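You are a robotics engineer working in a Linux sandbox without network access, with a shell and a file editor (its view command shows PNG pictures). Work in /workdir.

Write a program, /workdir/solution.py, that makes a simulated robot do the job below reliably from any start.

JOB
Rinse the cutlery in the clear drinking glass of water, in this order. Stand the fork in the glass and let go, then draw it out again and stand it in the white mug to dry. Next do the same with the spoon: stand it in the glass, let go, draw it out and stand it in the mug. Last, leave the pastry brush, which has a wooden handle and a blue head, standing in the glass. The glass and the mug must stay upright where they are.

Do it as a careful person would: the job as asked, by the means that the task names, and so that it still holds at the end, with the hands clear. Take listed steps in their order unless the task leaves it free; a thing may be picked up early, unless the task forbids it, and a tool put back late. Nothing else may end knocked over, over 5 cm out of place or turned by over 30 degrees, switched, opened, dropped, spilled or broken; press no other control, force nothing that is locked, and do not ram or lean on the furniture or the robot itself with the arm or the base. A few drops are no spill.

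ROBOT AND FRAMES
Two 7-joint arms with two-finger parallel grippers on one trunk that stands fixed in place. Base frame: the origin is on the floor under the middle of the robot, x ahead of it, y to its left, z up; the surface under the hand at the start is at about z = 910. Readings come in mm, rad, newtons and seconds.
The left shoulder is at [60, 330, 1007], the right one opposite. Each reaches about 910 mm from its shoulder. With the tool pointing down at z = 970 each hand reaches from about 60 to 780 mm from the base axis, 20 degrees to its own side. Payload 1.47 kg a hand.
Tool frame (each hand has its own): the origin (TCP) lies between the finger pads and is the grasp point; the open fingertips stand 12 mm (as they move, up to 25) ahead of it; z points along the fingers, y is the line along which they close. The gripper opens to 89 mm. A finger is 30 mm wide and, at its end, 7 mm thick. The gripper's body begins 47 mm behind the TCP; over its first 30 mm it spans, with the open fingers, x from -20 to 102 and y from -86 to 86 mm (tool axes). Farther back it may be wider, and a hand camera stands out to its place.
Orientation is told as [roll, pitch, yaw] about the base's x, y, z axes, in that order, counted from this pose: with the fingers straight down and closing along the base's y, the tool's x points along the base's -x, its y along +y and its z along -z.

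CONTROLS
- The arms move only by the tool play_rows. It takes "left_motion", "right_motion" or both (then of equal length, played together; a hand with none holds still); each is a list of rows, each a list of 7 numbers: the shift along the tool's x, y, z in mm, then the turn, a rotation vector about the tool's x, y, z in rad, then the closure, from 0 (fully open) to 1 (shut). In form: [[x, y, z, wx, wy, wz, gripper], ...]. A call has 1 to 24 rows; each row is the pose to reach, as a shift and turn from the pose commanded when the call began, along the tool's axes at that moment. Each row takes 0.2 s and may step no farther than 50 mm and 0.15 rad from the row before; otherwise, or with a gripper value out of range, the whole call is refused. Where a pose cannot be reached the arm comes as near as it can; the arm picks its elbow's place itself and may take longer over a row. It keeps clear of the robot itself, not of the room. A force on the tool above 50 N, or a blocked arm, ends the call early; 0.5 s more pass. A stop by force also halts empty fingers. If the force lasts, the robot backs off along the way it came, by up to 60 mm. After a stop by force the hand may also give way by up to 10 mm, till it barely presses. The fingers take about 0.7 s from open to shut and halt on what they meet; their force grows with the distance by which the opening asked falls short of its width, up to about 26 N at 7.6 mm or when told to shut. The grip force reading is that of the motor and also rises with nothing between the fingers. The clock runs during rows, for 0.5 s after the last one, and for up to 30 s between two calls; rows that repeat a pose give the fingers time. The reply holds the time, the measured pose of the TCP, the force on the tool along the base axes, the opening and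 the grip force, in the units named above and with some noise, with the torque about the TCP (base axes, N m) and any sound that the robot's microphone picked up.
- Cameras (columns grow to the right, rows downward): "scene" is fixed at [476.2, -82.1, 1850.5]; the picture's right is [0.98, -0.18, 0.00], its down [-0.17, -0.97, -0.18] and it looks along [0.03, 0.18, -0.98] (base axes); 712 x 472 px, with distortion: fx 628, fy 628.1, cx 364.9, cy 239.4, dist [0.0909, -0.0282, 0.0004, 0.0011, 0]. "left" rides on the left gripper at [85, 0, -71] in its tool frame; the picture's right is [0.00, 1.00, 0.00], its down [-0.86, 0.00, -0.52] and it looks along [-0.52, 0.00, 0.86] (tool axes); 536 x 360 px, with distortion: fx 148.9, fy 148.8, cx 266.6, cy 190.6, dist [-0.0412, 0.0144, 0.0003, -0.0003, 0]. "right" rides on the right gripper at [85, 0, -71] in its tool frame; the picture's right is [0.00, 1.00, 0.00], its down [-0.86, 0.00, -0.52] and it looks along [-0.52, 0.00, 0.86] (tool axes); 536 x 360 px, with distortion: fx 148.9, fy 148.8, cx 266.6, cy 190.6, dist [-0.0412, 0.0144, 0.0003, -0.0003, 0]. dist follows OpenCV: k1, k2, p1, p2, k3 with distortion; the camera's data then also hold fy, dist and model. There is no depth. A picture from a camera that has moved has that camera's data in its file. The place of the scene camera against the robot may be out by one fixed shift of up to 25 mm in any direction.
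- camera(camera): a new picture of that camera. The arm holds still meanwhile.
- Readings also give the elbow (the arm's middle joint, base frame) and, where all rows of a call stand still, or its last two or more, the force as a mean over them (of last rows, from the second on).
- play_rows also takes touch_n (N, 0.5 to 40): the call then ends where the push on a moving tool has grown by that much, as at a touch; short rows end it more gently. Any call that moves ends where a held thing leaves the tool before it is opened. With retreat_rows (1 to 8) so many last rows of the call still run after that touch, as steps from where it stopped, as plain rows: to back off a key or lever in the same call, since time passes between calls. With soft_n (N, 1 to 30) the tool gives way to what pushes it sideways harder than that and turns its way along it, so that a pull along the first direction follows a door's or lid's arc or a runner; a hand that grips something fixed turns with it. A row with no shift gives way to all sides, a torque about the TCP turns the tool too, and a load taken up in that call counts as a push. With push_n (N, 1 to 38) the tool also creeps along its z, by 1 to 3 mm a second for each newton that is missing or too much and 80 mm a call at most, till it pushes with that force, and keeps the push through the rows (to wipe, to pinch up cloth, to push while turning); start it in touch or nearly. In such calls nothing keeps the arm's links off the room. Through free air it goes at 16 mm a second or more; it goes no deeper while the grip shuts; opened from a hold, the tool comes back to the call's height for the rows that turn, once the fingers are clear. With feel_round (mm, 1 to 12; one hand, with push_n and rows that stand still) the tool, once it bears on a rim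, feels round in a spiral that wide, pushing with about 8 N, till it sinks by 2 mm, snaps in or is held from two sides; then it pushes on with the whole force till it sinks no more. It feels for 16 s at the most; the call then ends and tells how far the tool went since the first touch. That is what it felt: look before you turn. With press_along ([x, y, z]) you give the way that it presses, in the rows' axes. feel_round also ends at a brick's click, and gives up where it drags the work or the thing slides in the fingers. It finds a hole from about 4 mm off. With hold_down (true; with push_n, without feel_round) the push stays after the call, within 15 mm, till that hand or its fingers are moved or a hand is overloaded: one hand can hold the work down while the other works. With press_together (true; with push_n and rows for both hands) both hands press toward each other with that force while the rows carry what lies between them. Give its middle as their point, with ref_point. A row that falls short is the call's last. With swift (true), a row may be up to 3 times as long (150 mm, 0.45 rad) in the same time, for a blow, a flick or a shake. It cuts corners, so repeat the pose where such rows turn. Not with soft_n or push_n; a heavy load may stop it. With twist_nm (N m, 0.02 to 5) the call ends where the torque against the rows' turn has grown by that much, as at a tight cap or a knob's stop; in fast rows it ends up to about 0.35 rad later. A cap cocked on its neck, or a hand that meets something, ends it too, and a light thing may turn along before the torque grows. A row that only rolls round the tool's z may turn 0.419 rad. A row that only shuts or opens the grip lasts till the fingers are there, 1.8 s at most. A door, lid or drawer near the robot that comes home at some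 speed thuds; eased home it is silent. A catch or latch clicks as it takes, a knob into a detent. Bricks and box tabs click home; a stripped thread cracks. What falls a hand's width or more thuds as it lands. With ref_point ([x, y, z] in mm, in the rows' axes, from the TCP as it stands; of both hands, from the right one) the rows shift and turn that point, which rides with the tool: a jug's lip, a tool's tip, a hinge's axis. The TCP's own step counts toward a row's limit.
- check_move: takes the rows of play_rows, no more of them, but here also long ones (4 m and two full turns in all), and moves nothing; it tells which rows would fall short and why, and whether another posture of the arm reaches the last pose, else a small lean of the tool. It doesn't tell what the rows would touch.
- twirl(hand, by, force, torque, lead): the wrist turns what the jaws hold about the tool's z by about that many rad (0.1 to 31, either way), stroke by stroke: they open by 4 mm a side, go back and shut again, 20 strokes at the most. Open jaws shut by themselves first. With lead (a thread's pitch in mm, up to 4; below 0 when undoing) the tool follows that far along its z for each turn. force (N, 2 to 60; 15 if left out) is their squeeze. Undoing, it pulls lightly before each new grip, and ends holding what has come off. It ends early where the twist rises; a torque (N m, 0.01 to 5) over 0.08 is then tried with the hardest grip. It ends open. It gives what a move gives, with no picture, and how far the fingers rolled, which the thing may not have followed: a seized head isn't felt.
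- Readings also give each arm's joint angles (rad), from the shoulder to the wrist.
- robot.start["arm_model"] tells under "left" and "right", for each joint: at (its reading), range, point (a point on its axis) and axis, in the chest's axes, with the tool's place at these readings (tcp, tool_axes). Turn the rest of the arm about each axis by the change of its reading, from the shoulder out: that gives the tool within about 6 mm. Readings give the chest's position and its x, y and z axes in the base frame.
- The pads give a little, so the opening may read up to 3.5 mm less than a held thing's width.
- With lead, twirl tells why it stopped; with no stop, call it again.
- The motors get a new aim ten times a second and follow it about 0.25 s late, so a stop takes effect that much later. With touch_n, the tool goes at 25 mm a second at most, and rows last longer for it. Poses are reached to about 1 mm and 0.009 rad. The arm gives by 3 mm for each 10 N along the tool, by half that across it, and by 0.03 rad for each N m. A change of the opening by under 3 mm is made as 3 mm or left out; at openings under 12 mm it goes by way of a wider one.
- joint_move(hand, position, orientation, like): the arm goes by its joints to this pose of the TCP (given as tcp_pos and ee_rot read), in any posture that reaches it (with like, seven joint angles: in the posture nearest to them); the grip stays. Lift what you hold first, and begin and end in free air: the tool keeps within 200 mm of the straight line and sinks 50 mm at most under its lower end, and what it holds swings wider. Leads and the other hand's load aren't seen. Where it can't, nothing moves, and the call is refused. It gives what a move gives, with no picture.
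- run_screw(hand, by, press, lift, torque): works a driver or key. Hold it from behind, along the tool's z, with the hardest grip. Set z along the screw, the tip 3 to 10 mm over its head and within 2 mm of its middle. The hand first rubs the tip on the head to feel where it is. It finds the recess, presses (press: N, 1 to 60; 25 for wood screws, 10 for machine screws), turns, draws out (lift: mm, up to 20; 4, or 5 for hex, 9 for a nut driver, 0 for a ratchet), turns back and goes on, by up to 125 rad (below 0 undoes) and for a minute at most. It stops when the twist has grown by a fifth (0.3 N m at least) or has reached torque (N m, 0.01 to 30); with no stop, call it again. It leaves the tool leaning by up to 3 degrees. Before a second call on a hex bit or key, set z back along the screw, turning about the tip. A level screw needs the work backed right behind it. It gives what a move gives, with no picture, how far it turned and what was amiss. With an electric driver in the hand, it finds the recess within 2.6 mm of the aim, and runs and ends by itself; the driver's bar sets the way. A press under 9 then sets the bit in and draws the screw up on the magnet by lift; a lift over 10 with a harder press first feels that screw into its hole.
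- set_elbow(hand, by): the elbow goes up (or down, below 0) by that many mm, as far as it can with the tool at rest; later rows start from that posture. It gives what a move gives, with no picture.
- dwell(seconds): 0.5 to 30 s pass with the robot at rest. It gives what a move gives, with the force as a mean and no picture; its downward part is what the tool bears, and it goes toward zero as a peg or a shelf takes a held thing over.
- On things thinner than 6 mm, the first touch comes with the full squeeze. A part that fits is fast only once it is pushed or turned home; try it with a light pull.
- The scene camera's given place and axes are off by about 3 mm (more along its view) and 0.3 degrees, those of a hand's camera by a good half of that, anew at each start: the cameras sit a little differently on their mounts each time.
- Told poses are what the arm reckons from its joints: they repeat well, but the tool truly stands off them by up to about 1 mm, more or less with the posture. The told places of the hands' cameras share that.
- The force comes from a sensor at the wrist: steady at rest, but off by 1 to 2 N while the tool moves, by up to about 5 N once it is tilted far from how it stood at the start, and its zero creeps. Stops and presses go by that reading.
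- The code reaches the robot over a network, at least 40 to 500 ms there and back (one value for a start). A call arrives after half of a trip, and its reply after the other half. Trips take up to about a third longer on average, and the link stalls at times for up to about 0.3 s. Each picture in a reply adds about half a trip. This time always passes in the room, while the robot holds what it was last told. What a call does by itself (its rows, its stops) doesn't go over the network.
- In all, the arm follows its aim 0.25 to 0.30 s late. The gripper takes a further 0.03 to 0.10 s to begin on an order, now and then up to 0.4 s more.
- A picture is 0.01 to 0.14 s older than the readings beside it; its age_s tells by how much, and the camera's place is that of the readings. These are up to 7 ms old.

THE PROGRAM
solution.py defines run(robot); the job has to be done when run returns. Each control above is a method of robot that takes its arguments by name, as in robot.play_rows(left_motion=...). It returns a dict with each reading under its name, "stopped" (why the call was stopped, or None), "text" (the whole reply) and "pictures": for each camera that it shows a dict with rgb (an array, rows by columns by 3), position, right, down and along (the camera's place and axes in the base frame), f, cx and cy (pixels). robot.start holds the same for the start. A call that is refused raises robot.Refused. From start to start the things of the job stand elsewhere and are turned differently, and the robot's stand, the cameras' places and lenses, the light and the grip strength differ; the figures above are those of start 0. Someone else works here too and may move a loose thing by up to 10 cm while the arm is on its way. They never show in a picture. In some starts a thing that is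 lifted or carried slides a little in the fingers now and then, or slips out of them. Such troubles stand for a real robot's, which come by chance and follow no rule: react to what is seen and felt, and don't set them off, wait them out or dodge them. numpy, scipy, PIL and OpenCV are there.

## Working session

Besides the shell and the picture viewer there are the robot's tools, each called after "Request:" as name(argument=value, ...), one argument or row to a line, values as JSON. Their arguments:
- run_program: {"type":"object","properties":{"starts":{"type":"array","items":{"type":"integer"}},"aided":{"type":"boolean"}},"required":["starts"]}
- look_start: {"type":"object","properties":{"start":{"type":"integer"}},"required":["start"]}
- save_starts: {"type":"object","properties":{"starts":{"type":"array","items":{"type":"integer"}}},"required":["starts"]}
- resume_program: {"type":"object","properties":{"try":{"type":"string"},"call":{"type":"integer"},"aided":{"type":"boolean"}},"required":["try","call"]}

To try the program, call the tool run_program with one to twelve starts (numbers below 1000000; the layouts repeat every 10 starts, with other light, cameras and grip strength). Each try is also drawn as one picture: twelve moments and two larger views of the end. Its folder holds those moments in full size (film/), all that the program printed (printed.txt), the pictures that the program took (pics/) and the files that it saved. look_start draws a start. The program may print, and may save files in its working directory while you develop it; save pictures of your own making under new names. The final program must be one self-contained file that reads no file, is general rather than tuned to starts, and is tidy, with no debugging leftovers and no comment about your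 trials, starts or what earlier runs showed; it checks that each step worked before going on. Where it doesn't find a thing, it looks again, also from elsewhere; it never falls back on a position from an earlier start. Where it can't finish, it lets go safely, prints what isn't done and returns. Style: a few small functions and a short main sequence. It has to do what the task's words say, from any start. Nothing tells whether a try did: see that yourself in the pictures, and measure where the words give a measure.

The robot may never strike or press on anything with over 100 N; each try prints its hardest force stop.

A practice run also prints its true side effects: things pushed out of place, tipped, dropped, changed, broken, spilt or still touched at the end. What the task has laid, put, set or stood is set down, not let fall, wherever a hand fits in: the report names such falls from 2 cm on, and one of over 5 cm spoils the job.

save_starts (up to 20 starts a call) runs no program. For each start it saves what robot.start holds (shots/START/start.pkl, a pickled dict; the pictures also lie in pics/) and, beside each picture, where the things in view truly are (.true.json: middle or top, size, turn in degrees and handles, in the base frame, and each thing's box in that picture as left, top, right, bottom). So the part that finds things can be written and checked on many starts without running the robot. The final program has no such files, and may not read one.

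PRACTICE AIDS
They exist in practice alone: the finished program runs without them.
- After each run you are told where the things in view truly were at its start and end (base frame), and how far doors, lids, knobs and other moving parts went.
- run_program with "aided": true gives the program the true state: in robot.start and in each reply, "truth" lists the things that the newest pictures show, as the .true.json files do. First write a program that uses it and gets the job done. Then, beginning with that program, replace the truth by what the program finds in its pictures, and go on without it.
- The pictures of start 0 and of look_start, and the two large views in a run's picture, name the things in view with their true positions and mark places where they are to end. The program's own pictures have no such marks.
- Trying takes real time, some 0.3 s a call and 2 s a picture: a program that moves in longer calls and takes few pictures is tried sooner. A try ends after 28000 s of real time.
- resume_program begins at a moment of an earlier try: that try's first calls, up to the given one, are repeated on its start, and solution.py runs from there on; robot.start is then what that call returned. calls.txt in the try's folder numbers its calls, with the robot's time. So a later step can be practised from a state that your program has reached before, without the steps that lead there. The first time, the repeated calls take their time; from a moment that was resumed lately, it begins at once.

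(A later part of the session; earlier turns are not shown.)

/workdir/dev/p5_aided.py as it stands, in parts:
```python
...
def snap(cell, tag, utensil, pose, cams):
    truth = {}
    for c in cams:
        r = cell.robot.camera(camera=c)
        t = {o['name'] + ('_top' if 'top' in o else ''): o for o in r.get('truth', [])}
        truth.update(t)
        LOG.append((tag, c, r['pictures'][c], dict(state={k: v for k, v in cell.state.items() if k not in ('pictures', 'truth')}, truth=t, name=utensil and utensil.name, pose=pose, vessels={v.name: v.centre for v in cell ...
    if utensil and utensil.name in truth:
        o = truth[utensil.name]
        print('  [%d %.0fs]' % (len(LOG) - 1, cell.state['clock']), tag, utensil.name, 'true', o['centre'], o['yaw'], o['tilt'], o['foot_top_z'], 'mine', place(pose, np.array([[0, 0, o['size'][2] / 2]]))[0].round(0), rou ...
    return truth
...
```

```bash
cd /workdir/dev; sed -i 's/np.arccos(pose\[2, 2\])/np.arccos(np.clip(pose[2, 2], -1, 1))/' p5_aided.py; cat p1_geom.py p2_kin.py p3_things.py p4_arm.py p5_aided.py p6_job.py > ../solution.py;  python3 fake.py 0 1 2 3 4 5 6 7 8 9 2>&1 | grep "==\|not done\|calls\|detour\|Error\|room -\|room [0-9] \|room [0-9]$\|of 150" | cut -c1-70
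```

```text
== start 0
right chose 24 of 150 cost 2.8 room 31 [ 0.66  0.48 -0.02  1.26 -0.17 
right chose 0 of 150 cost 0.0 room 60 [ 0.83  0.59  0.    0.97 -0.    
left chose 160 of 216 cost 7.7 room 5 [ 0.42  0.35 -0.02  1.41 -0.07  
right chose 0 of 150 cost 0.0 room 48 [ 0.5  -0.    0.    1.79  0.    
right route 2 lack 0 room 2
calls 218 cpu 6.1
== start 1
right route 2 lack 0 room 5
right chose 13 of 150 cost 1.0 room 25 [0.66 0.19 0.01 1.59 0.13 1.25 
detour the left arm's goal is not clear
right chose 0 of 150 cost 0.0 room 74 [ 0.85  0.07  0.    1.7   0.    
detour the left arm's goal is not clear
right chose 6 of 150 cost 0.9 room 26 [ 0.6  -0.28 -0.    2.09 -0.18  
calls 237 cpu 6.2
== start 2
right chose 7 of 150 cost 0.7 room 67 [ 0.83  0.55  0.    1.09  0.02  
detour the left arm's goal is not clear
right chose 0 of 150 cost 0.0 room 51 [ 0.94  0.35 -0.    1.33  0.    
right chose 1 of 150 cost 0.3 room 25 [ 0.65 -0.12  0.    1.92 -0.    
calls 223 cpu 6.7
== start 3
right chose 24 of 150 cost 2.8 room 53 [ 0.91  0.51 -0.01  1.22 -0.07 
left route 13 lack 22 room -5
detour the left arm has no clear route
right chose 12 of 150 cost 0.7 room 36 [ 0.97  0.53  0.01  1.11  0.12 
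left route 13 lack 17 room 0
detour the left arm has no clear route
left route 13 lack 15 room 5
not done: the left arm has no clear route
calls 124 cpu 7.5
== start 4
right chose 1 of 150 cost 0.0 room 52 [ 0.91  0.63 -0.    0.91 -0.    
detour the left arm's goal is not clear
right chose 1 of 150 cost 0.5 room 42 [ 0.68  0.27  0.52  1.49 -0.13  
detour the left arm's goal is not clear
right chose 0 of 150 cost 0.0 room 88 [ 0.72 -0.25  0.    2.05 -0.    
calls 225 cpu 6.0
== start 5
right chose 109 of 150 cost 6.9 room 62 [ 0.87  0.6  -0.02  1.07 -0.13
left route 13 lack 15 room 7
detour the left arm has no clear route
right chose 12 of 150 cost 0.7 room 34 [ 1.02  0.39 -0.    1.33 -0.03 
left route 13 lack 13 room 5
detour the left arm has no clear route
left route 13 lack 8 room 1
detour the left arm has no clear route
right chose 0 of 150 cost 0.0 room 56 [ 0.73  0.08 -0.    1.69 -0.    
calls 244 cpu 9.7
== start 6
right chose 0 of 150 cost 0.0 room 60 [ 0.79  0.59 -0.    0.97  0.    
right chose 1 of 150 cost 0.0 room 34 [ 1.03  0.4  -0.    1.26  0.    
right chose 0 of 150 cost 0.0 room 87 [ 0.63 -0.06  0.    1.86 -0.    
calls 219 cpu 8.9
== start 7
right chose 12 of 150 cost 0.7 room 50 [ 0.8   0.53  0.01  1.1   0.11 
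left route 13 lack 14 room 5
detour the left arm has no clear route
right chose 1 of 150 cost 0.0 room 53 [ 0.96  0.2  -0.    1.54 -0.    
left chose 155 of 216 cost 7.2 room 9 [ 0.11  0.64  0.14  0.87  0.72  
left route 13 lack 4 room 9
right chose 0 of 150 cost 0.0 room 33 [ 0.55  0.23  0.    1.51 -0.    
calls 228 cpu 9.0
== start 8
right chose 26 of 150 cost 4.4 room 74 [ 0.75  0.54 -0.02  1.17 -0.11 
left route 13 lack 18 room 4
detour the left arm has no clear route
right chose 0 of 150 cost 0.0 room 73 [ 0.72  0.19 -0.    1.55 -0.    
left chose 155 of 216 cost 7.2 room 9 [ 0.17  0.59  0.14  0.95  0.71  
left route 13 lack 7 room 9
right chose 0 of 150 cost 0.3 room 25 [ 0.47  0.12 -0.    1.65 -0.    
calls 230 cpu 9.3
== start 9
right chose 1 of 150 cost 0.3 room 41 [ 0.83  0.71  0.    0.77 -0.    
right chose 0 of 150 cost 0.0 room 42 [ 0.97  0.51  0.    1.1  -0.    
left chose 160 of 216 cost 7.7 room 5 [ 0.59  0.46 -0.07  1.25 -0.24  
right chose 0 of 150 cost 0.0 room 43 [ 0.58  0.23  0.    1.5  -0.    
calls 229 cpu 7.5
```

Request:
run_program(
  starts=[19],
  aided=true,
)

```text
start 19: the program ran to its end; ended at 129 s after 89 calls; force stops 0; side effects: none; picture: runs/005_start19/film.png
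truly, at the start (base frame, mm): fork middle [491.0, 150.0, 921.0], turned 98.0 degrees; tumbler top [635.0, 173.0, 922.0], turned 131.0 degrees; mug top [800.0, -76.0, 917.0], turned 89.0 degrees; spoon middle [407.0, 167.0, 919.0], turned 99.0 degrees; pastry brush middle [515.0, -31.0, 916.0], turned 147.0 degrees; dish cloth middle [475.0, -268.0, 914.0], its own corners [[355.0, -163.0, 916.0], [370.0, -388.0, 913.0], [596.0, -369.0, 913.0], [580.0, -155.0, 913.0]], 99% lying open; kettle switch middle [633.0, -254.0, 948.0], turned to 0.0 degrees (shut 0.0, open 14.0); kettle lid middle [743.0, -258.0, 1125.0], turned to -0.0 degrees (shut 0.0, open 82.0); tumbler middle [635.0, 173.0, 956.0], turned 131.0 degrees; kettle middle [728.0, -282.0, 1024.0], turned -120.0 degrees
truly, at the end (base frame, mm): fork middle [779.0, -69.0, 998.0], turned -19.0 degrees; tumbler top [635.0, 173.0, 922.0], turned 131.0 degrees; mug top [804.0, -77.0, 917.0], turned 90.0 degrees; spoon middle [407.0, 167.0, 919.0], turned 99.0 degrees; pastry brush middle [515.0, -31.0, 916.0], turned 147.0 degrees; mug middle [804.0, -59.0, 957.0], turned 90.0 degrees; kettle lid middle [743.0, -258.0, 1125.0], turned to -0.0 degrees (shut 0.0, open 82.0); dish cloth middle [475.0, -268.0, 914.0], its own corners [[355.0, -163.0, 916.0], [370.0, -388.0, 913.0], [596.0, -369.0, 913.0], [580.0, -155.0, 913.0]], 99% lying open; tumbler middle [635.0, 173.0, 956.0], turned 131.0 degrees; kettle middle [728.0, -282.0, 1024.0], turned -120.0 degrees; kettle switch middle [633.0, -254.0, 948.0], turned to 0.0 degrees (shut 0.0, open 14.0); kettle base plug middle [931.0, -170.0, 1090.0], turned -90.0 degrees; kettle base middle [744.0, -255.0, 921.0], turned -120.0 degrees; kettle base cord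 middle [889.0, -202.0, 950.0]; top sink unit drawer middle [574.0, -178.0, 787.0], slid to 0.0 (shut 0.0, open 475.0)
truly, parts that move: kettle switch turns from 0 (shut) to 14 (open) degrees: 0 at the start, 0 to 0 on the way, 0 at the end; kettle lid turns from 0 (shut) to 82 (open) degrees: -0 at the start, -0 to -0 on the way, -0 at the end; top sink unit drawer slides from 0 (shut) to 475 (open) mm: 0 at the start, 0 to 0 on the way, 0 at the end; second sink unit drawer slides from 0 (shut) to 475 (open) mm: 0 at the start, 0 to 0 on the way, 0 at the end; tap spout turns from 0 (shut) to 60 (open) degrees: 0 at the start, 0 to 0 on the way, 0 at the end; tap lever turns from 0 (shut) to 40 (open) degrees: 0 at the start, 0 to 0 on the way, 0 at the end
anded 11.2 [0.1 0.8 0. ] [ 0.8 -0.2 -0.6]
  [9 51s] held fork true [492.0, 33.0, 1038.0] -80.0 40 [967.0, 1109.0] mine [ 493.   33. 1039.] -80 40 glass [635.0, 173.0, 922.0] mug [800.0, -76.0, 917.0]
left chose 16 of 216 cost 0.5 room 42 [ 0.24 -0.26  0.    1.94  0.09  0.77 -0.15] [ 0.29 -0.61 -0.03  2.65  0.29  0.16 -0.35]
right chose 49 of 120 cost 3.7 room 73 [ 0.57  0.13  0.06  2.01  1.66  0.37 -1.88] [ 0.57  0.13  0.06  2.01  1.66  0.37 -1.88]
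left route 8 lack 0 room 20
  [11 66s] held fork true [611.0, 182.0, 1123.0] -18.0 75 [1025.0, 1220.0] mine [ 611.  181. 1123.] -20 75 glass [635.0, 173.0, 922.0] mug [800.0, -76.0, 917.0]
floor True 1.7 [0.  0.8 0.8]
  [13 74s] held fork true [620.0, 178.0, 1014.0] -18.0 75 [917.0, 1111.0] mine [ 621.  178. 1015.] -20 75 glass [635.0, 173.0, 922.0] mug [800.0, -76.0, 917.0]
  [15 77s] held fork true [604.0, 184.0, 1003.0] -19.0 61 [913.0, 1094.0] mine [ 605.  184. 1004.] -20 60 glass [635.0, 173.0, 922.0] mug [800.0, -76.0, 917.0]
  [17 81s] standing fork true [606.0, 184.0, 1000.0] -19.0 58 [912.0, 1088.0] mine [ 605.  184. 1004.] -20 60 glass [635.0, 173.0, 922.0] mug [800.0, -76.0, 917.0]
regrip 11.2 [ 0.6  0.5 -0.3]
  [19 91s] held fork true [611.0, 182.0, 1119.0] -19.0 73 [1022.0, 1215.0] mine [ 611.  182. 1122.] -19 76 glass [635.0, 173.0, 922.0] mug [800.0, -76.0, 917.0]
left chose 160 of 216 cost 1.5 room 28 [ 0.6   0.42 -0.07  1.29 -0.26  0.55  0.36] [ 0.71  0.29 -0.2   1.7  -0.41  0.26  0.55]
right chose 6 of 120 cost 10.3 room 31 [ 0.31 -0.12  0.29  2.31 -1.99  0.62  2.29] [ 0.31 -0.12  0.29  2.31 -1.99  0.62  2.29]
left route 5 lack 2 room 19
  [21 107s] held fork true [761.0, -61.0, 1114.0] -19.0 60 [1024.0, 1204.0] mine [ 760.  -61. 1118.] -20 63 glass [635.0, 173.0, 922.0] mug [800.0, -76.0, 917.0]
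floor True 2.5 [0.5 0.5 0.1]
  [23 116s] held fork true [778.0, -68.0, 998.0] -20.0 60 [908.0, 1088.0] mine [ 777.  -68. 1002.] -20 63 glass [635.0, 173.0, 922.0] mug None
  [25 119s] held fork true [777.0, -68.0, 998.0] -20.0 60 [908.0, 1087.0] mine [ 776.  -68. 1002.] -20 62 glass [635.0, 173.0, 922.0] mug None
  [27 123s] standing fork true [779.0, -69.0, 998.0] -19.0 60 [908.0, 1088.0] mine [ 776.  -68. 1002.] -20 62 glass [635.0, 173.0, 922.0] mug None
right chose 0 of 2 cost 0.0 room 51 [-0.41 -1.12 -0.03  2.27  0.33  1.72 -0.85] [-0.41 -1.12 -0.03  2.27  0.33  1.72 -0.85]
right route 2 lack 0 room 31
not done: stopped (right hand): the arm was blocked; the commanded pose is now the measured one
```

```bash
cd /workdir; d=$(ls -d runs/* | tail -1); echo $d; grep -v "chose\|route" $d/printed.txt | cut -c1-200
```

```text
runs/005_start19
  [2 18s] lying fork true [491.0, 150.0, 921.0] 98.0 0 [910.0, 932.0] mine [491. 150. 921.] 98 0 glass [635.0, 173.0, 922.0] mug [800.0, -76.0, 917.0]
  [3 20s] lying fork true [491.0, 150.0, 921.0] 98.0 0 [910.0, 932.0] mine [491. 150. 921.] 98 0 glass [635.0, 173.0, 922.0] mug [800.0, -76.0, 917.0]
picked 7.9 [491.5 145.5 935. ] [491.7 145.  935. ]
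  [4 27s] held fork true [491.0, 150.0, 921.0] 98.0 0 [910.0, 932.0] mine [491. 150. 921.] 98 0 glass [635.0, 173.0, 922.0] mug [800.0, -76.0, 917.0]
  [5 29s] held fork true [492.0, 149.0, 1031.0] 98.0 0 [1020.0, 1042.0] mine [ 492.  149. 1031.] 98 0 glass [635.0, 173.0, 922.0] mug [800.0, -76.0, 917.0]
  [7 42s] held fork true [492.0, 33.0, 1038.0] -81.0 40 [967.0, 1109.0] mine [ 492.   32. 1039.] -80 40 glass [635.0, 173.0, 922.0] mug [800.0, -76.0, 917.0]
handed 11.2 [0.1 0.8 0. ] [ 0.8 -0.2 -0.6]
  [9 51s] held fork true [492.0, 33.0, 1038.0] -80.0 40 [967.0, 1109.0] mine [ 493.   33. 1039.] -80 40 glass [635.0, 173.0, 922.0] mug [800.0, -76.0, 917.0]
  [11 66s] held fork true [611.0, 182.0, 1123.0] -18.0 75 [1025.0, 1220.0] mine [ 611.  181. 1123.] -20 75 glass [635.0, 173.0, 922.0] mug [800.0, -76.0, 917.0]
floor True 1.7 [0.  0.8 0.8]
  [13 74s] held fork true [620.0, 178.0, 1014.0] -18.0 75 [917.0, 1111.0] mine [ 621.  178. 1015.] -20 75 glass [635.0, 173.0, 922.0] mug [800.0, -76.0, 917.0]
  [15 77s] held fork true [604.0, 184.0, 1003.0] -19.0 61 [913.0, 1094.0] mine [ 605.  184. 1004.] -20 60 glass [635.0, 173.0, 922.0] mug [800.0, -76.0, 917.0]
  [17 81s] standing fork true [606.0, 184.0, 1000.0] -19.0 58 [912.0, 1088.0] mine [ 605.  184. 1004.] -20 60 glass [635.0, 173.0, 922.0] mug [800.0, -76.0, 917.0]
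regrip 11.2 [ 0.6  0.5 -0.3]
  [19 91s] held fork true [611.0, 182.0, 1119.0] -19.0 73 [1022.0, 1215.0] mine [ 611.  182. 1122.] -19 76 glass [635.0, 173.0, 922.0] mug [800.0, -76.0, 917.0]
  [21 107s] held fork true [761.0, -61.0, 1114.0] -19.0 60 [1024.0, 1204.0] mine [ 760.  -61. 1118.] -20 63 glass [635.0, 173.0, 922.0] mug [800.0, -76.0, 917.0]
floor True 2.5 [0.5 0.5 0.1]
  [23 116s] held fork true [778.0, -68.0, 998.0] -20.0 60 [908.0, 1088.0] mine [ 777.  -68. 1002.] -20 63 glass [635.0, 173.0, 922.0] mug None
  [25 119s] held fork true [777.0, -68.0, 998.0] -20.0 60 [908.0, 1087.0] mine [ 776.  -68. 1002.] -20 62 glass [635.0, 173.0, 922.0] mug None
  [27 123s] standing fork true [779.0, -69.0, 998.0] -19.0 60 [908.0, 1088.0] mine [ 776.  -68. 1002.] -20 62 glass [635.0, 173.0, 922.0] mug None
not done: stopped (right hand): the arm was blocked; the commanded pose is now the measured one
```

```bash
cd /workdir; ls; ls dev runs; wc dev/p*.py; cat dev/p1_geom.py dev/p2_kin.py dev/p3_things.py
```

```text
dev
pics
runs
shots
solution.py
start0
dev:
a1.py
a2.py
a3.py
common.py
e1.py
e2.py
e3.py
fake.py
lib.py
p1_geom.py
p2_kin.py
p3_things.py
p4_arm.py
p5_aided.py
p6_job.py
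sheet.py

runs:
002_start1
003_start9
004_start19
005_start19
   64   206  1657 dev/p1_geom.py
   85   627  4731 dev/p2_kin.py
   48   334  2462 dev/p3_things.py
  170   877  8311 dev/p4_arm.py
   27   208  1795 dev/p5_aided.py
  246  1241 10774 dev/p6_job.py
  640  3493 29730 total
import itertools

import cv2
import numpy as np
from scipy.spatial.transform import Rotation

COUNTER = 910.0
UP = np.array([0.0, 0.0, 1.0])
TOOL_DOWN = np.diag([-1.0, 1.0, -1.0, 1.0])


class Trouble(Exception):
    """A step did not work."""


# ---------------------------------------------------------------- poses (4 x 4, mm)

def shift(x=0.0, y=0.0, z=0.0):
    pose = np.eye(4)
    pose[:3, 3] = x, y, z
    return pose


def turn(axes, *degrees):
    pose = np.eye(4)
    pose[:3, :3] = Rotation.from_euler(axes, np.squeeze(degrees), degrees=True).as_matrix()
    return pose


def inverse(pose):
    return np.linalg.inv(pose)


def place(poses, points):
    """The points, given in each of the poses' frames, in the outer frame."""
    return points @ np.swapaxes(poses[..., :3, :3], -1, -2) + poses[..., None, :3, 3]


def rotation_vector(matrices):
    return Rotation.from_matrix(matrices[..., :3, :3]).as_rotvec()


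def between(a, b, share):
    """The pose at that share of the way from a to b."""
    pose = a + (b - a) * share
    step = rotation_vector(inverse(a) @ b) * share
    pose[..., :3, :3] = a[..., :3, :3] @ Rotation.from_rotvec(step).as_matrix()
    return pose


def gap(a, b):
    """Distance (mm) and angle (rad) between two poses."""
    step = inverse(a) @ b
    return np.linalg.norm(step[:3, 3]), np.linalg.norm(rotation_vector(step))


def aimed(point, heading, pitch):
    """Tool pose with the fingers swung up from straight down toward a heading, camera on top."""
    return shift(*point) @ turn("ZY", heading + 180, pitch) @ TOOL_DOWN


def bearing(vector):
    return np.degrees(np.arctan2(vector[1], vector[0]))


# ---------------------------------------------------------------- arm model

def hand_balls(opening):
    """Balls (x, y, z, radius) that cover the gripper, in the tool frame."""
    half = opening / 2
    balls = [(-45, 0, -100, 24), (88, 0, -82, 24), (58, 0, -107, 12)]
    balls += [(0, 0, z, 45) for z in (-170, -215, -262)]
    for side in (-1, 1):
        balls += [(x, side * (half + 4), z, 8) for x in (-8, 8) for z in (17, 2, -13)]
        balls += [(0, side * (half + 16), -30, 15), (0, side * (39 + 0.75 * half), -45 - half / 2, 15)]
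        balls += [(0, side * 23, z, radius) for z, radius in ((-70, 30), (-100, 32), (-130, 35))]
    return np.array(balls, float)


class Chain:
    """Kinematics of one arm, for many postures at once."""

    def __init__(self, model, chest):
        self.at = np.array(model["at"])
        self.low, self.high = np.array(model["range"]).T
        self.points = np.array(model["point"]) + chest
        self.axes = np.array(model["axis"]) / np.linalg.norm(model["axis"], axis=1)[:, None]
        self.tool = shift(*np.add(model["tcp"], chest))
        self.tool[:3, :3] = Rotation.from_matrix(np.transpose(model["tool_axes"])).as_matrix()
        self.twists = np.zeros((7, 4, 4))
        self.twists[:, :3, :3] = np.cross(np.eye(3), self.axes[:, None])
        self.twists[:, :3, 3] = np.cross(self.points, self.axes)

    def links(self, q):
        angle = (q - self.at)[..., None, None]
        steps = np.eye(4) + np.sin(angle) * self.twists + (1 - np.cos(angle)) * (self.twists @ self.twists)
        return np.stack(list(itertools.accumulate(np.moveaxis(steps, -3, 0), np.matmul)), -3)

    def pose(self, q):
        return self.links(q)[..., 6, :, :] @ self.tool

    def solve(self, goals, q, rounds):
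        """Move the postures onto the goal poses by least joint motion; also tells what is left."""
        for _ in range(rounds):
            links = self.links(q)
            tool = links[:, 6] @ self.tool
            miss = np.c_[goals[:, :3, 3] - tool[:, :3, 3], 200 * rotation_vector(goals @ inverse(tool))]
            axes = (links[..., :3, :3] @ self.axes[..., None])[..., 0]
            levers = tool[:, None, :3, 3] - place(links, self.points[:, None])[:, :, 0]
            effect = np.concatenate([np.cross(axes, levers), 200 * axes], 2)
            damped = effect.swapaxes(1, 2) @ effect + 100 * np.eye(6)
            step = (effect @ np.linalg.solve(damped, miss[..., None]))[..., 0]
            q = q + step / np.maximum(1, np.abs(step).max(1, keepdims=True) / 0.4)
        return q, np.linalg.norm(miss, axis=1)

    def first_guess(self, goals, swivel):
        """Elbow-up postures that face the goals, with the hand rolled about right."""
        q = np.tile([0.0, 0.1, 0.0, 1.5, 0.0, 1.2, 0.0], (len(goals), 1))
        wrist = place(goals, np.array([[0, 0, -240.0]]))[:, 0] - self.points[0]
        q[:, 0] = np.arctan2(wrist[:, 1], wrist[:, 0]) * self.axes[0, 2] - swivel
        q[:, 2] = swivel
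        left = inverse(self.pose(q)) @ goals
        roll = np.arctan2(left[:, 1, 0] - left[:, 0, 1], left[:, 0, 0] + left[:, 1, 1])
        q[:, 6] = roll * np.sign(self.axes[6] @ self.tool[:3, 2])
        return q

    def follow(self, ways, swivel):
        """Postures along each way (a row of poses) and whether the way can be followed."""
        q, miss = self.solve(ways[:, 0], self.first_guess(ways[:, 0], swivel), 25)
        q[:, 6] = (q[:, 6] + np.pi) % (2 * np.pi) - np.pi
        postures, fine = [q], miss < 1
        for k, share in itertools.product(range(1, ways.shape[1]), (1 / 3, 2 / 3, 1)):
            q, miss = self.solve(between(ways[:, k - 1], ways[:, k], share), q, 5)
            fine &= (miss < 1) & (np.abs(q - postures[-1]).max(1) < 0.7)
            postures.append(q)
        return np.stack(postures, 1), fine

    def balls(self, q, at_tool):
        """Balls that cover the arm in these postures; at_tool ride in the tool frame."""
        links = self.links(q)
        shoulder, elbow, wrist = (place(links[..., k, :, :], self.points[[k]]) for k in (0, 3, 5))
        lobe = place(links[..., 4, :, :], self.points[[5]] + 65 * np.sign(self.points[0, 1]) * self.axes[5])
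        shares = np.array([[1, 0, 0, 0], [.5, .5, 0, 0], [0, 1, 0, 0], [0, .7, .3, 0], [0, .45, .55, 0],
                           [0, .25, .15, .6], [0, 0, 0, 1], [0, 0, 1, 0]])
        centres = np.concatenate([shares @ np.concatenate([shoulder, elbow, wrist, lobe], -2),
                                  place(links[..., 6, :, :] @ self.tool, at_tool[:, :3])], -2)
        radii = np.r_[80, 80, 95, 85, 70, 60, 55, 58, at_tool[:, 3]]
        return np.concatenate([centres, np.broadcast_to(radii[:, None], centres.shape[:-1] + (1,))], -1)


# ---------------------------------------------------------------- the things

class Utensil:
    """Own frame: x runs from the handle to the head, z = 0 is the top that it lies on."""

    def __init__(self, name, neck, stations):
        self.name, self.neck = name, neck
        stations = np.array(stations, float)
        self.along = np.linspace(stations[0, 0], stations[-1, 0], 60)
        self.half, self.edge, self.keel = (np.interp(self.along, stations[:, 0], stations[:, k]) for k in (1, 2, 3))
        self.spine = np.c_[self.along, 0 * self.along, self.keel]
        self.sides = [np.c_[self.along, side * self.half, self.edge] for side in (-1, 1)]
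        self.skin = np.vstack([self.spine, *self.sides])
        self.balls = np.c_[self.along, 0 * self.along, self.edge, self.half + 4][np.linspace(2, 57, 11).astype(int)]
        self.pose = None      # in the base frame, while no hand holds it
        self.vessel = None    # the vessel that it stands in

    def at(self, along):
        return np.array([along, 0, np.interp(along, self.along, self.edge)])

    def width(self, along):
        return 2 * np.interp(along, self.along, self.half)

    def balls_at(self, pose):
        return np.c_[place(pose, self.balls[:, :3]), self.balls[:, 3]]


class Vessel:
    def __init__(self, name, floor, rim, bore_floor, bore_rim, radius):
        self.name, self.radius = name, radius
        self.floor, self.rim = COUNTER + floor, COUNTER + rim
        self.bores = bore_floor, bore_rim
        self.centre = None

    def bore(self, z):
        return np.interp(z, (self.floor, self.rim), self.bores)


def make_things():
    """Stations of a utensil: place along it, half width, height of the edge and of the keel."""
    fork = Utensil("fork", -5, [(-97.5, 2, 1.5, 1.5), (-92, 5, 2, 2), (-50, 4.7, 5.5, 5.5), (0, 3.5, 9, 9), (15, 3.5, 8, 8),
                                (40, 12.5, 2.5, 2), (60, 12.5, 3, 3), (80, 12, 11, 11), (97.5, 11, 21, 21)])
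    spoon = Utensil("spoon", 5, [(-94.5, 2, 1.5, 1.5), (-89, 5.5, 2, 2), (-26, 4.5, 8, 8), (25, 3, 11, 11), (33, 4, 10, 9),
                                 (45, 15, 10, 3), (62, 19.5, 11, 0.5), (80, 15, 14, 5), (90, 9, 16, 11), (94.5, 2, 17, 17)])
    brush = Utensil("pastry brush", 0, [(-103, 3, 5, 5), (-96, 9, 5, 5), (-40, 8.5, 5, 5), (47, 12, 5, 5), (49, 18, 5, 5), (103, 17, 5, 5)])
    return fork, spoon, brush, Vessel("glass", 12, 92, 31, 37, 40), Vessel("mug", 7, 95, 34, 35, 40)
```

```bash
cd /workdir; cat dev/p4_arm.py dev/p5_aided.py
```

```text
# ---------------------------------------------------------------- keeping clear

FAR = 9000
ROOM = {"counter": ((230, -FAR, 0), (FAR, FAR, COUNTER)),
        "cupboards": ((520, -FAR, 1420), (FAR, FAR, FAR)),
        "cupboard light": ((600, -FAR, 1398), (FAR, FAR, FAR)),
        "tap": ((640, 370, 0), (FAR, FAR, 1270)),
        "kettle": ((570, -FAR, 0), (FAR, -175, 1160)),
        "side wall": ((-FAR, -FAR, 0), (FAR, -540, FAR)),
        "head": ((-FAR, -90, 0), (60, 90, FAR))}


def clearance(balls, vessels, others, skip=()):
    """Least gap between the balls of each posture and the room, the vessels and other balls."""
    centres = balls[..., :3].astype(np.float32)
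    gaps = np.full(centres.shape[:-1], np.inf, np.float32)
    for name, (low, high) in ROOM.items():
        if name not in skip:
            out = np.maximum(np.float32(low) - centres, centres - np.float32(high))
            gaps = np.minimum(gaps, np.linalg.norm(np.maximum(out, 0), axis=-1) + np.minimum(out.max(-1), 0))
    for vessel in vessels:
        side = np.linalg.norm(centres[..., :2] - vessel.centre, axis=-1) - vessel.radius
        above = centres[..., 2] - vessel.rim
        gaps = np.minimum(gaps, np.hypot(np.maximum(side, 0), np.maximum(above, 0)) + np.minimum(np.maximum(side, above), 0))
    others = np.float32(others)
    squares = (centres ** 2).sum(-1)[..., None] + (others[:, :3] ** 2).sum(-1) - 2 * centres @ others[:, :3].T
    gaps = np.minimum(gaps, (np.sqrt(np.maximum(squares, 0)) - others[:, 3]).min(-1))
    return (gaps - balls[..., 3]).min(-1)


def shortfall(value, wanted):
    return np.maximum(wanted - value, 0)


# ---------------------------------------------------------------- one arm

class Arm(Chain):
    def __init__(self, cell, side):
        super().__init__(cell.state["arm_model"][side], cell.state["chest position"])
        self.cell, self.side = cell, side
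        self.opening = 89.0
        self.load = None      # the utensil in the fingers
        self.hold = None      # its pose in the tool frame

    def read(self, name):
        return np.array(self.cell.state[f"{self.side}_{name}"], float)

    @property
    def q(self):
        return self.read("joint angles")

    @property
    def tcp(self):
        return shift(*self.read("tcp_pos")) @ turn("xyz", *np.degrees(self.read("ee_rot"))) @ TOOL_DOWN

    def riding(self):
        hand = hand_balls(float(self.read("gripper_width")))
        return np.vstack([hand, self.load.balls_at(self.hold)]) if self.load else hand

    def body(self):
        return self.balls(self.q, self.riding())

    def choose(self, ways, dislike, at_tool, others, skip=()):
        """The best of the ways that can be followed clear of everything: its number and postures."""
        ways, best = np.array(ways), None
        for swivel in (0.0, 0.5, -0.5):
            postures, fine = self.follow(ways, swivel)
            slack = np.minimum(postures - self.low, self.high - postures).min((1, 2))
            usable = np.flatnonzero(fine & (slack > 0.12))
            if not len(usable):
                continue
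            postures = postures[usable]
            room = clearance(self.balls(postures, at_tool), self.cell.known_vessels(), others, skip).min(1)
            cost = (np.array(dislike)[usable] + (shortfall(room, 30) / 10) ** 2 + 1000 * (room < 3) + abs(swivel)
                    + 8 * shortfall(slack[usable], 0.45) + 10 * shortfall(postures[..., 3].min(1), 0.8))
            if best is None or cost.min() < best[0]:
                best = cost.min(), usable[cost.argmin()], postures[cost.argmin()], room[cost.argmin()]
        if best is None or best[0] >= 1000:
            raise Trouble(f"the {self.side} arm has no clear way")
        debug(self.side, "chose", best[1], "of", len(ways), "cost %.1f room %.0f" % (best[0], best[3]), best[2][0].round(2), best[2][-1].round(2))
        return best[1], best[2]

    def route(self, goal):
        """Corner postures of a clear joint path to the goal."""
        others, riding = self.cell.balls_around(self), self.riding()
        random = self.cell.random
        ends = clearance(self.balls(np.array([self.q, goal]), riding), self.cell.known_vessels(), others)
        if ends[1] < 3:
            raise Trouble(f"the {self.side} arm's goal is not clear")
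        wanted = np.minimum(30, np.minimum(ends[0] - 3 + 3 * np.arange(33), ends[1] - 3 + 3 * np.arange(33)[::-1]))

        def judge(corners):
            steps = np.linspace(corners[:, :-1], corners[:, 1:], 11, axis=2).reshape(len(corners), -1, 7)
            balls = self.balls(steps, riding)
            room = clearance(balls, self.cell.known_vessels(), others)
            lack = shortfall(room, wanted)
            cost = np.linalg.norm(np.diff(corners, axis=1), axis=2).sum(1) + lack.max(1) / 2 + lack.mean(1)
            if self.load:
                cost += self.cell.astray(balls[:, :, -6, :3]).mean(1) / 15
            return cost, lack.max(1), room.min(1)

        best = np.linspace(self.q, goal, 4)
        cost, lack, room = (v[0] for v in judge(best[None]))
        if lack == 0 and not self.load:
            return best[[0, -1]]
        for attempt in range(14):
            corners = np.repeat(best[None], 60, 0)
            spread = random.uniform(0.03, 0.6, (59, 1, 1)) * [1, .7, .5, 1, 1, 1, 1]
            corners[1:, 1:3] += spread * (random.normal(size=(59, 1, 7)) + 0.5 * random.normal(size=(59, 2, 7)))
            corners[:, 1:3] = np.clip(corners[:, 1:3], self.low + 0.15, self.high - 0.15)
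            costs, lacks, rooms = judge(corners)
            best, lack, room = corners[costs.argmin()], lacks[costs.argmin()], rooms[costs.argmin()]
            if lack < 3 and attempt >= 2:
                break
        debug(self.side, "route", attempt, "lack %.0f room %.0f" % (lack, room))
        if room < min(8, ends.min() - 3):
            raise Trouble(f"the {self.side} arm has no clear route")
        return best

    def travel(self, goal):
        """Go through free air to a posture."""
        if np.abs(goal - self.q).max() < 0.01:
            return
        corners = self.route(goal)
        for a, b in zip(corners, corners[1:]):
            for q in np.linspace(a, b, 2 + int(np.abs(b - a).max() / 0.9))[1:]:
                pose = self.pose(q)
                angles = Rotation.from_matrix((pose @ TOOL_DOWN)[:3, :3]).as_euler("xyz")
                self.call("joint_move", hand=self.side, position=pose[:3, 3].tolist(),
                          orientation=angles.tolist(), like=q.tolist())

    def move(self, *poses, step=25.0, touch=None):
        """Go straight through the poses; with touch (N), tell whether it met something."""
        path = [self.tcp]
        for pose in poses:
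            start = path[-1]
            length, angle = gap(start, pose)
            count = int(max(length / step, angle / min(0.12, step / 150))) + 1
            path += [between(start, pose, (k + 1) / count) for k in range(count)]
        for k in range(1, len(path), 24):
            steps = inverse(self.tcp) @ np.array(path[k:k + 24])
            if self.rows(np.c_[steps[:, :3, 3], rotation_vector(steps)], **({"touch_n": touch} if touch else {})):
                return True
        if gap(self.tcp, path[-1])[0] > 6:
            raise Trouble(f"the {self.side} arm fell short")
        return False

    def grip(self, opening):
        self.opening = opening
        self.rows(np.zeros((3, 6)))
        return float(self.read("gripper_width"))

    def rows(self, steps, **options):
        closure = np.full(len(steps), 1 - self.opening / 89)
        return self.call("play_rows", **{f"{self.side}_motion": np.c_[steps, closure].tolist()}, **options)

    def call(self, control, **arguments):
        try:
            self.cell.state = getattr(self.cell.robot, control)(**arguments)
        except self.cell.robot.Refused as refusal:
            raise Trouble(f"{control} was refused: {refusal}")
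        stopped = self.cell.state["stopped"]
        if self.load and self.opening == 0 and self.read("gripper_width") < 0.8:
            lost, self.load = self.load, None
            raise Trouble(f"the {lost.name} slipped out")
        if stopped and "as much as was asked" not in stopped:
            raise Trouble(stopped)
        return bool(stopped)


import pickle, time
LOG = []
def debug(*a): print(*a)
def snap(cell, tag, utensil, pose, cams):
    truth = {}
    for c in cams:
        r = cell.robot.camera(camera=c)
        t = {o['name'] + ('_top' if 'top' in o else ''): o for o in r.get('truth', [])}
        truth.update(t)
        LOG.append((tag, c, r['pictures'][c], dict(state={k: v for k, v in cell.state.items() if k not in ('pictures', 'truth')}, truth=t, name=utensil and utensil.name, pose=pose, vessels={v.name: v.centre for v in cell.vessels})))
    if utensil and utensil.name in truth:
        o = truth[utensil.name]
        print('  [%d %.0fs]' % (len(LOG) - 1, cell.state['clock']), tag, utensil.name, 'true', o['centre'], o['yaw'], o['tilt'], o['foot_top_z'], 'mine', place(pose, np.array([[0, 0, o['size'][2] / 2]]))[0].round(0), round(bearing(pose[:3, 0])), round(np.degrees(np.arccos(np.clip(pose[2, 2], -1, 1)))), 'glass', truth.get('tumbler_top', {}).get('top'), 'mug', truth.get('mug_top', {}).get('top'))
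    return truth
def use(cell, truth):
    for v, n in ((cell.glass, 'tumbler_top'), (cell.mug, 'mug_top')):
        if n in truth: v.centre = np.array(truth[n]['top'][:2])
def see_scene(cell):
    t = snap(cell, 'scene', None, None, ['scene']); use(cell, t)
    for u in cell.utensils:
        if u.name in t and u.vessel is None: u.pose = shift(*t[u.name]['centre'][:2], COUNTER) @ turn('Z', t[u.name]['yaw'])
def see_lying(cell, utensil, arm): use(cell, snap(cell, 'lying', utensil, utensil.pose, [arm.side]))
def see_held(cell, arm, eyes): use(cell, snap(cell, 'held', arm.load, arm.tcp @ arm.hold, [a.side for a in eyes]))
def see_standing(cell, utensil, eyes): use(cell, snap(cell, 'standing', utensil, utensil.pose, [a.side for a in eyes]))
def finish(cell): pickle.dump(LOG, open('log.pkl', 'wb'))
```

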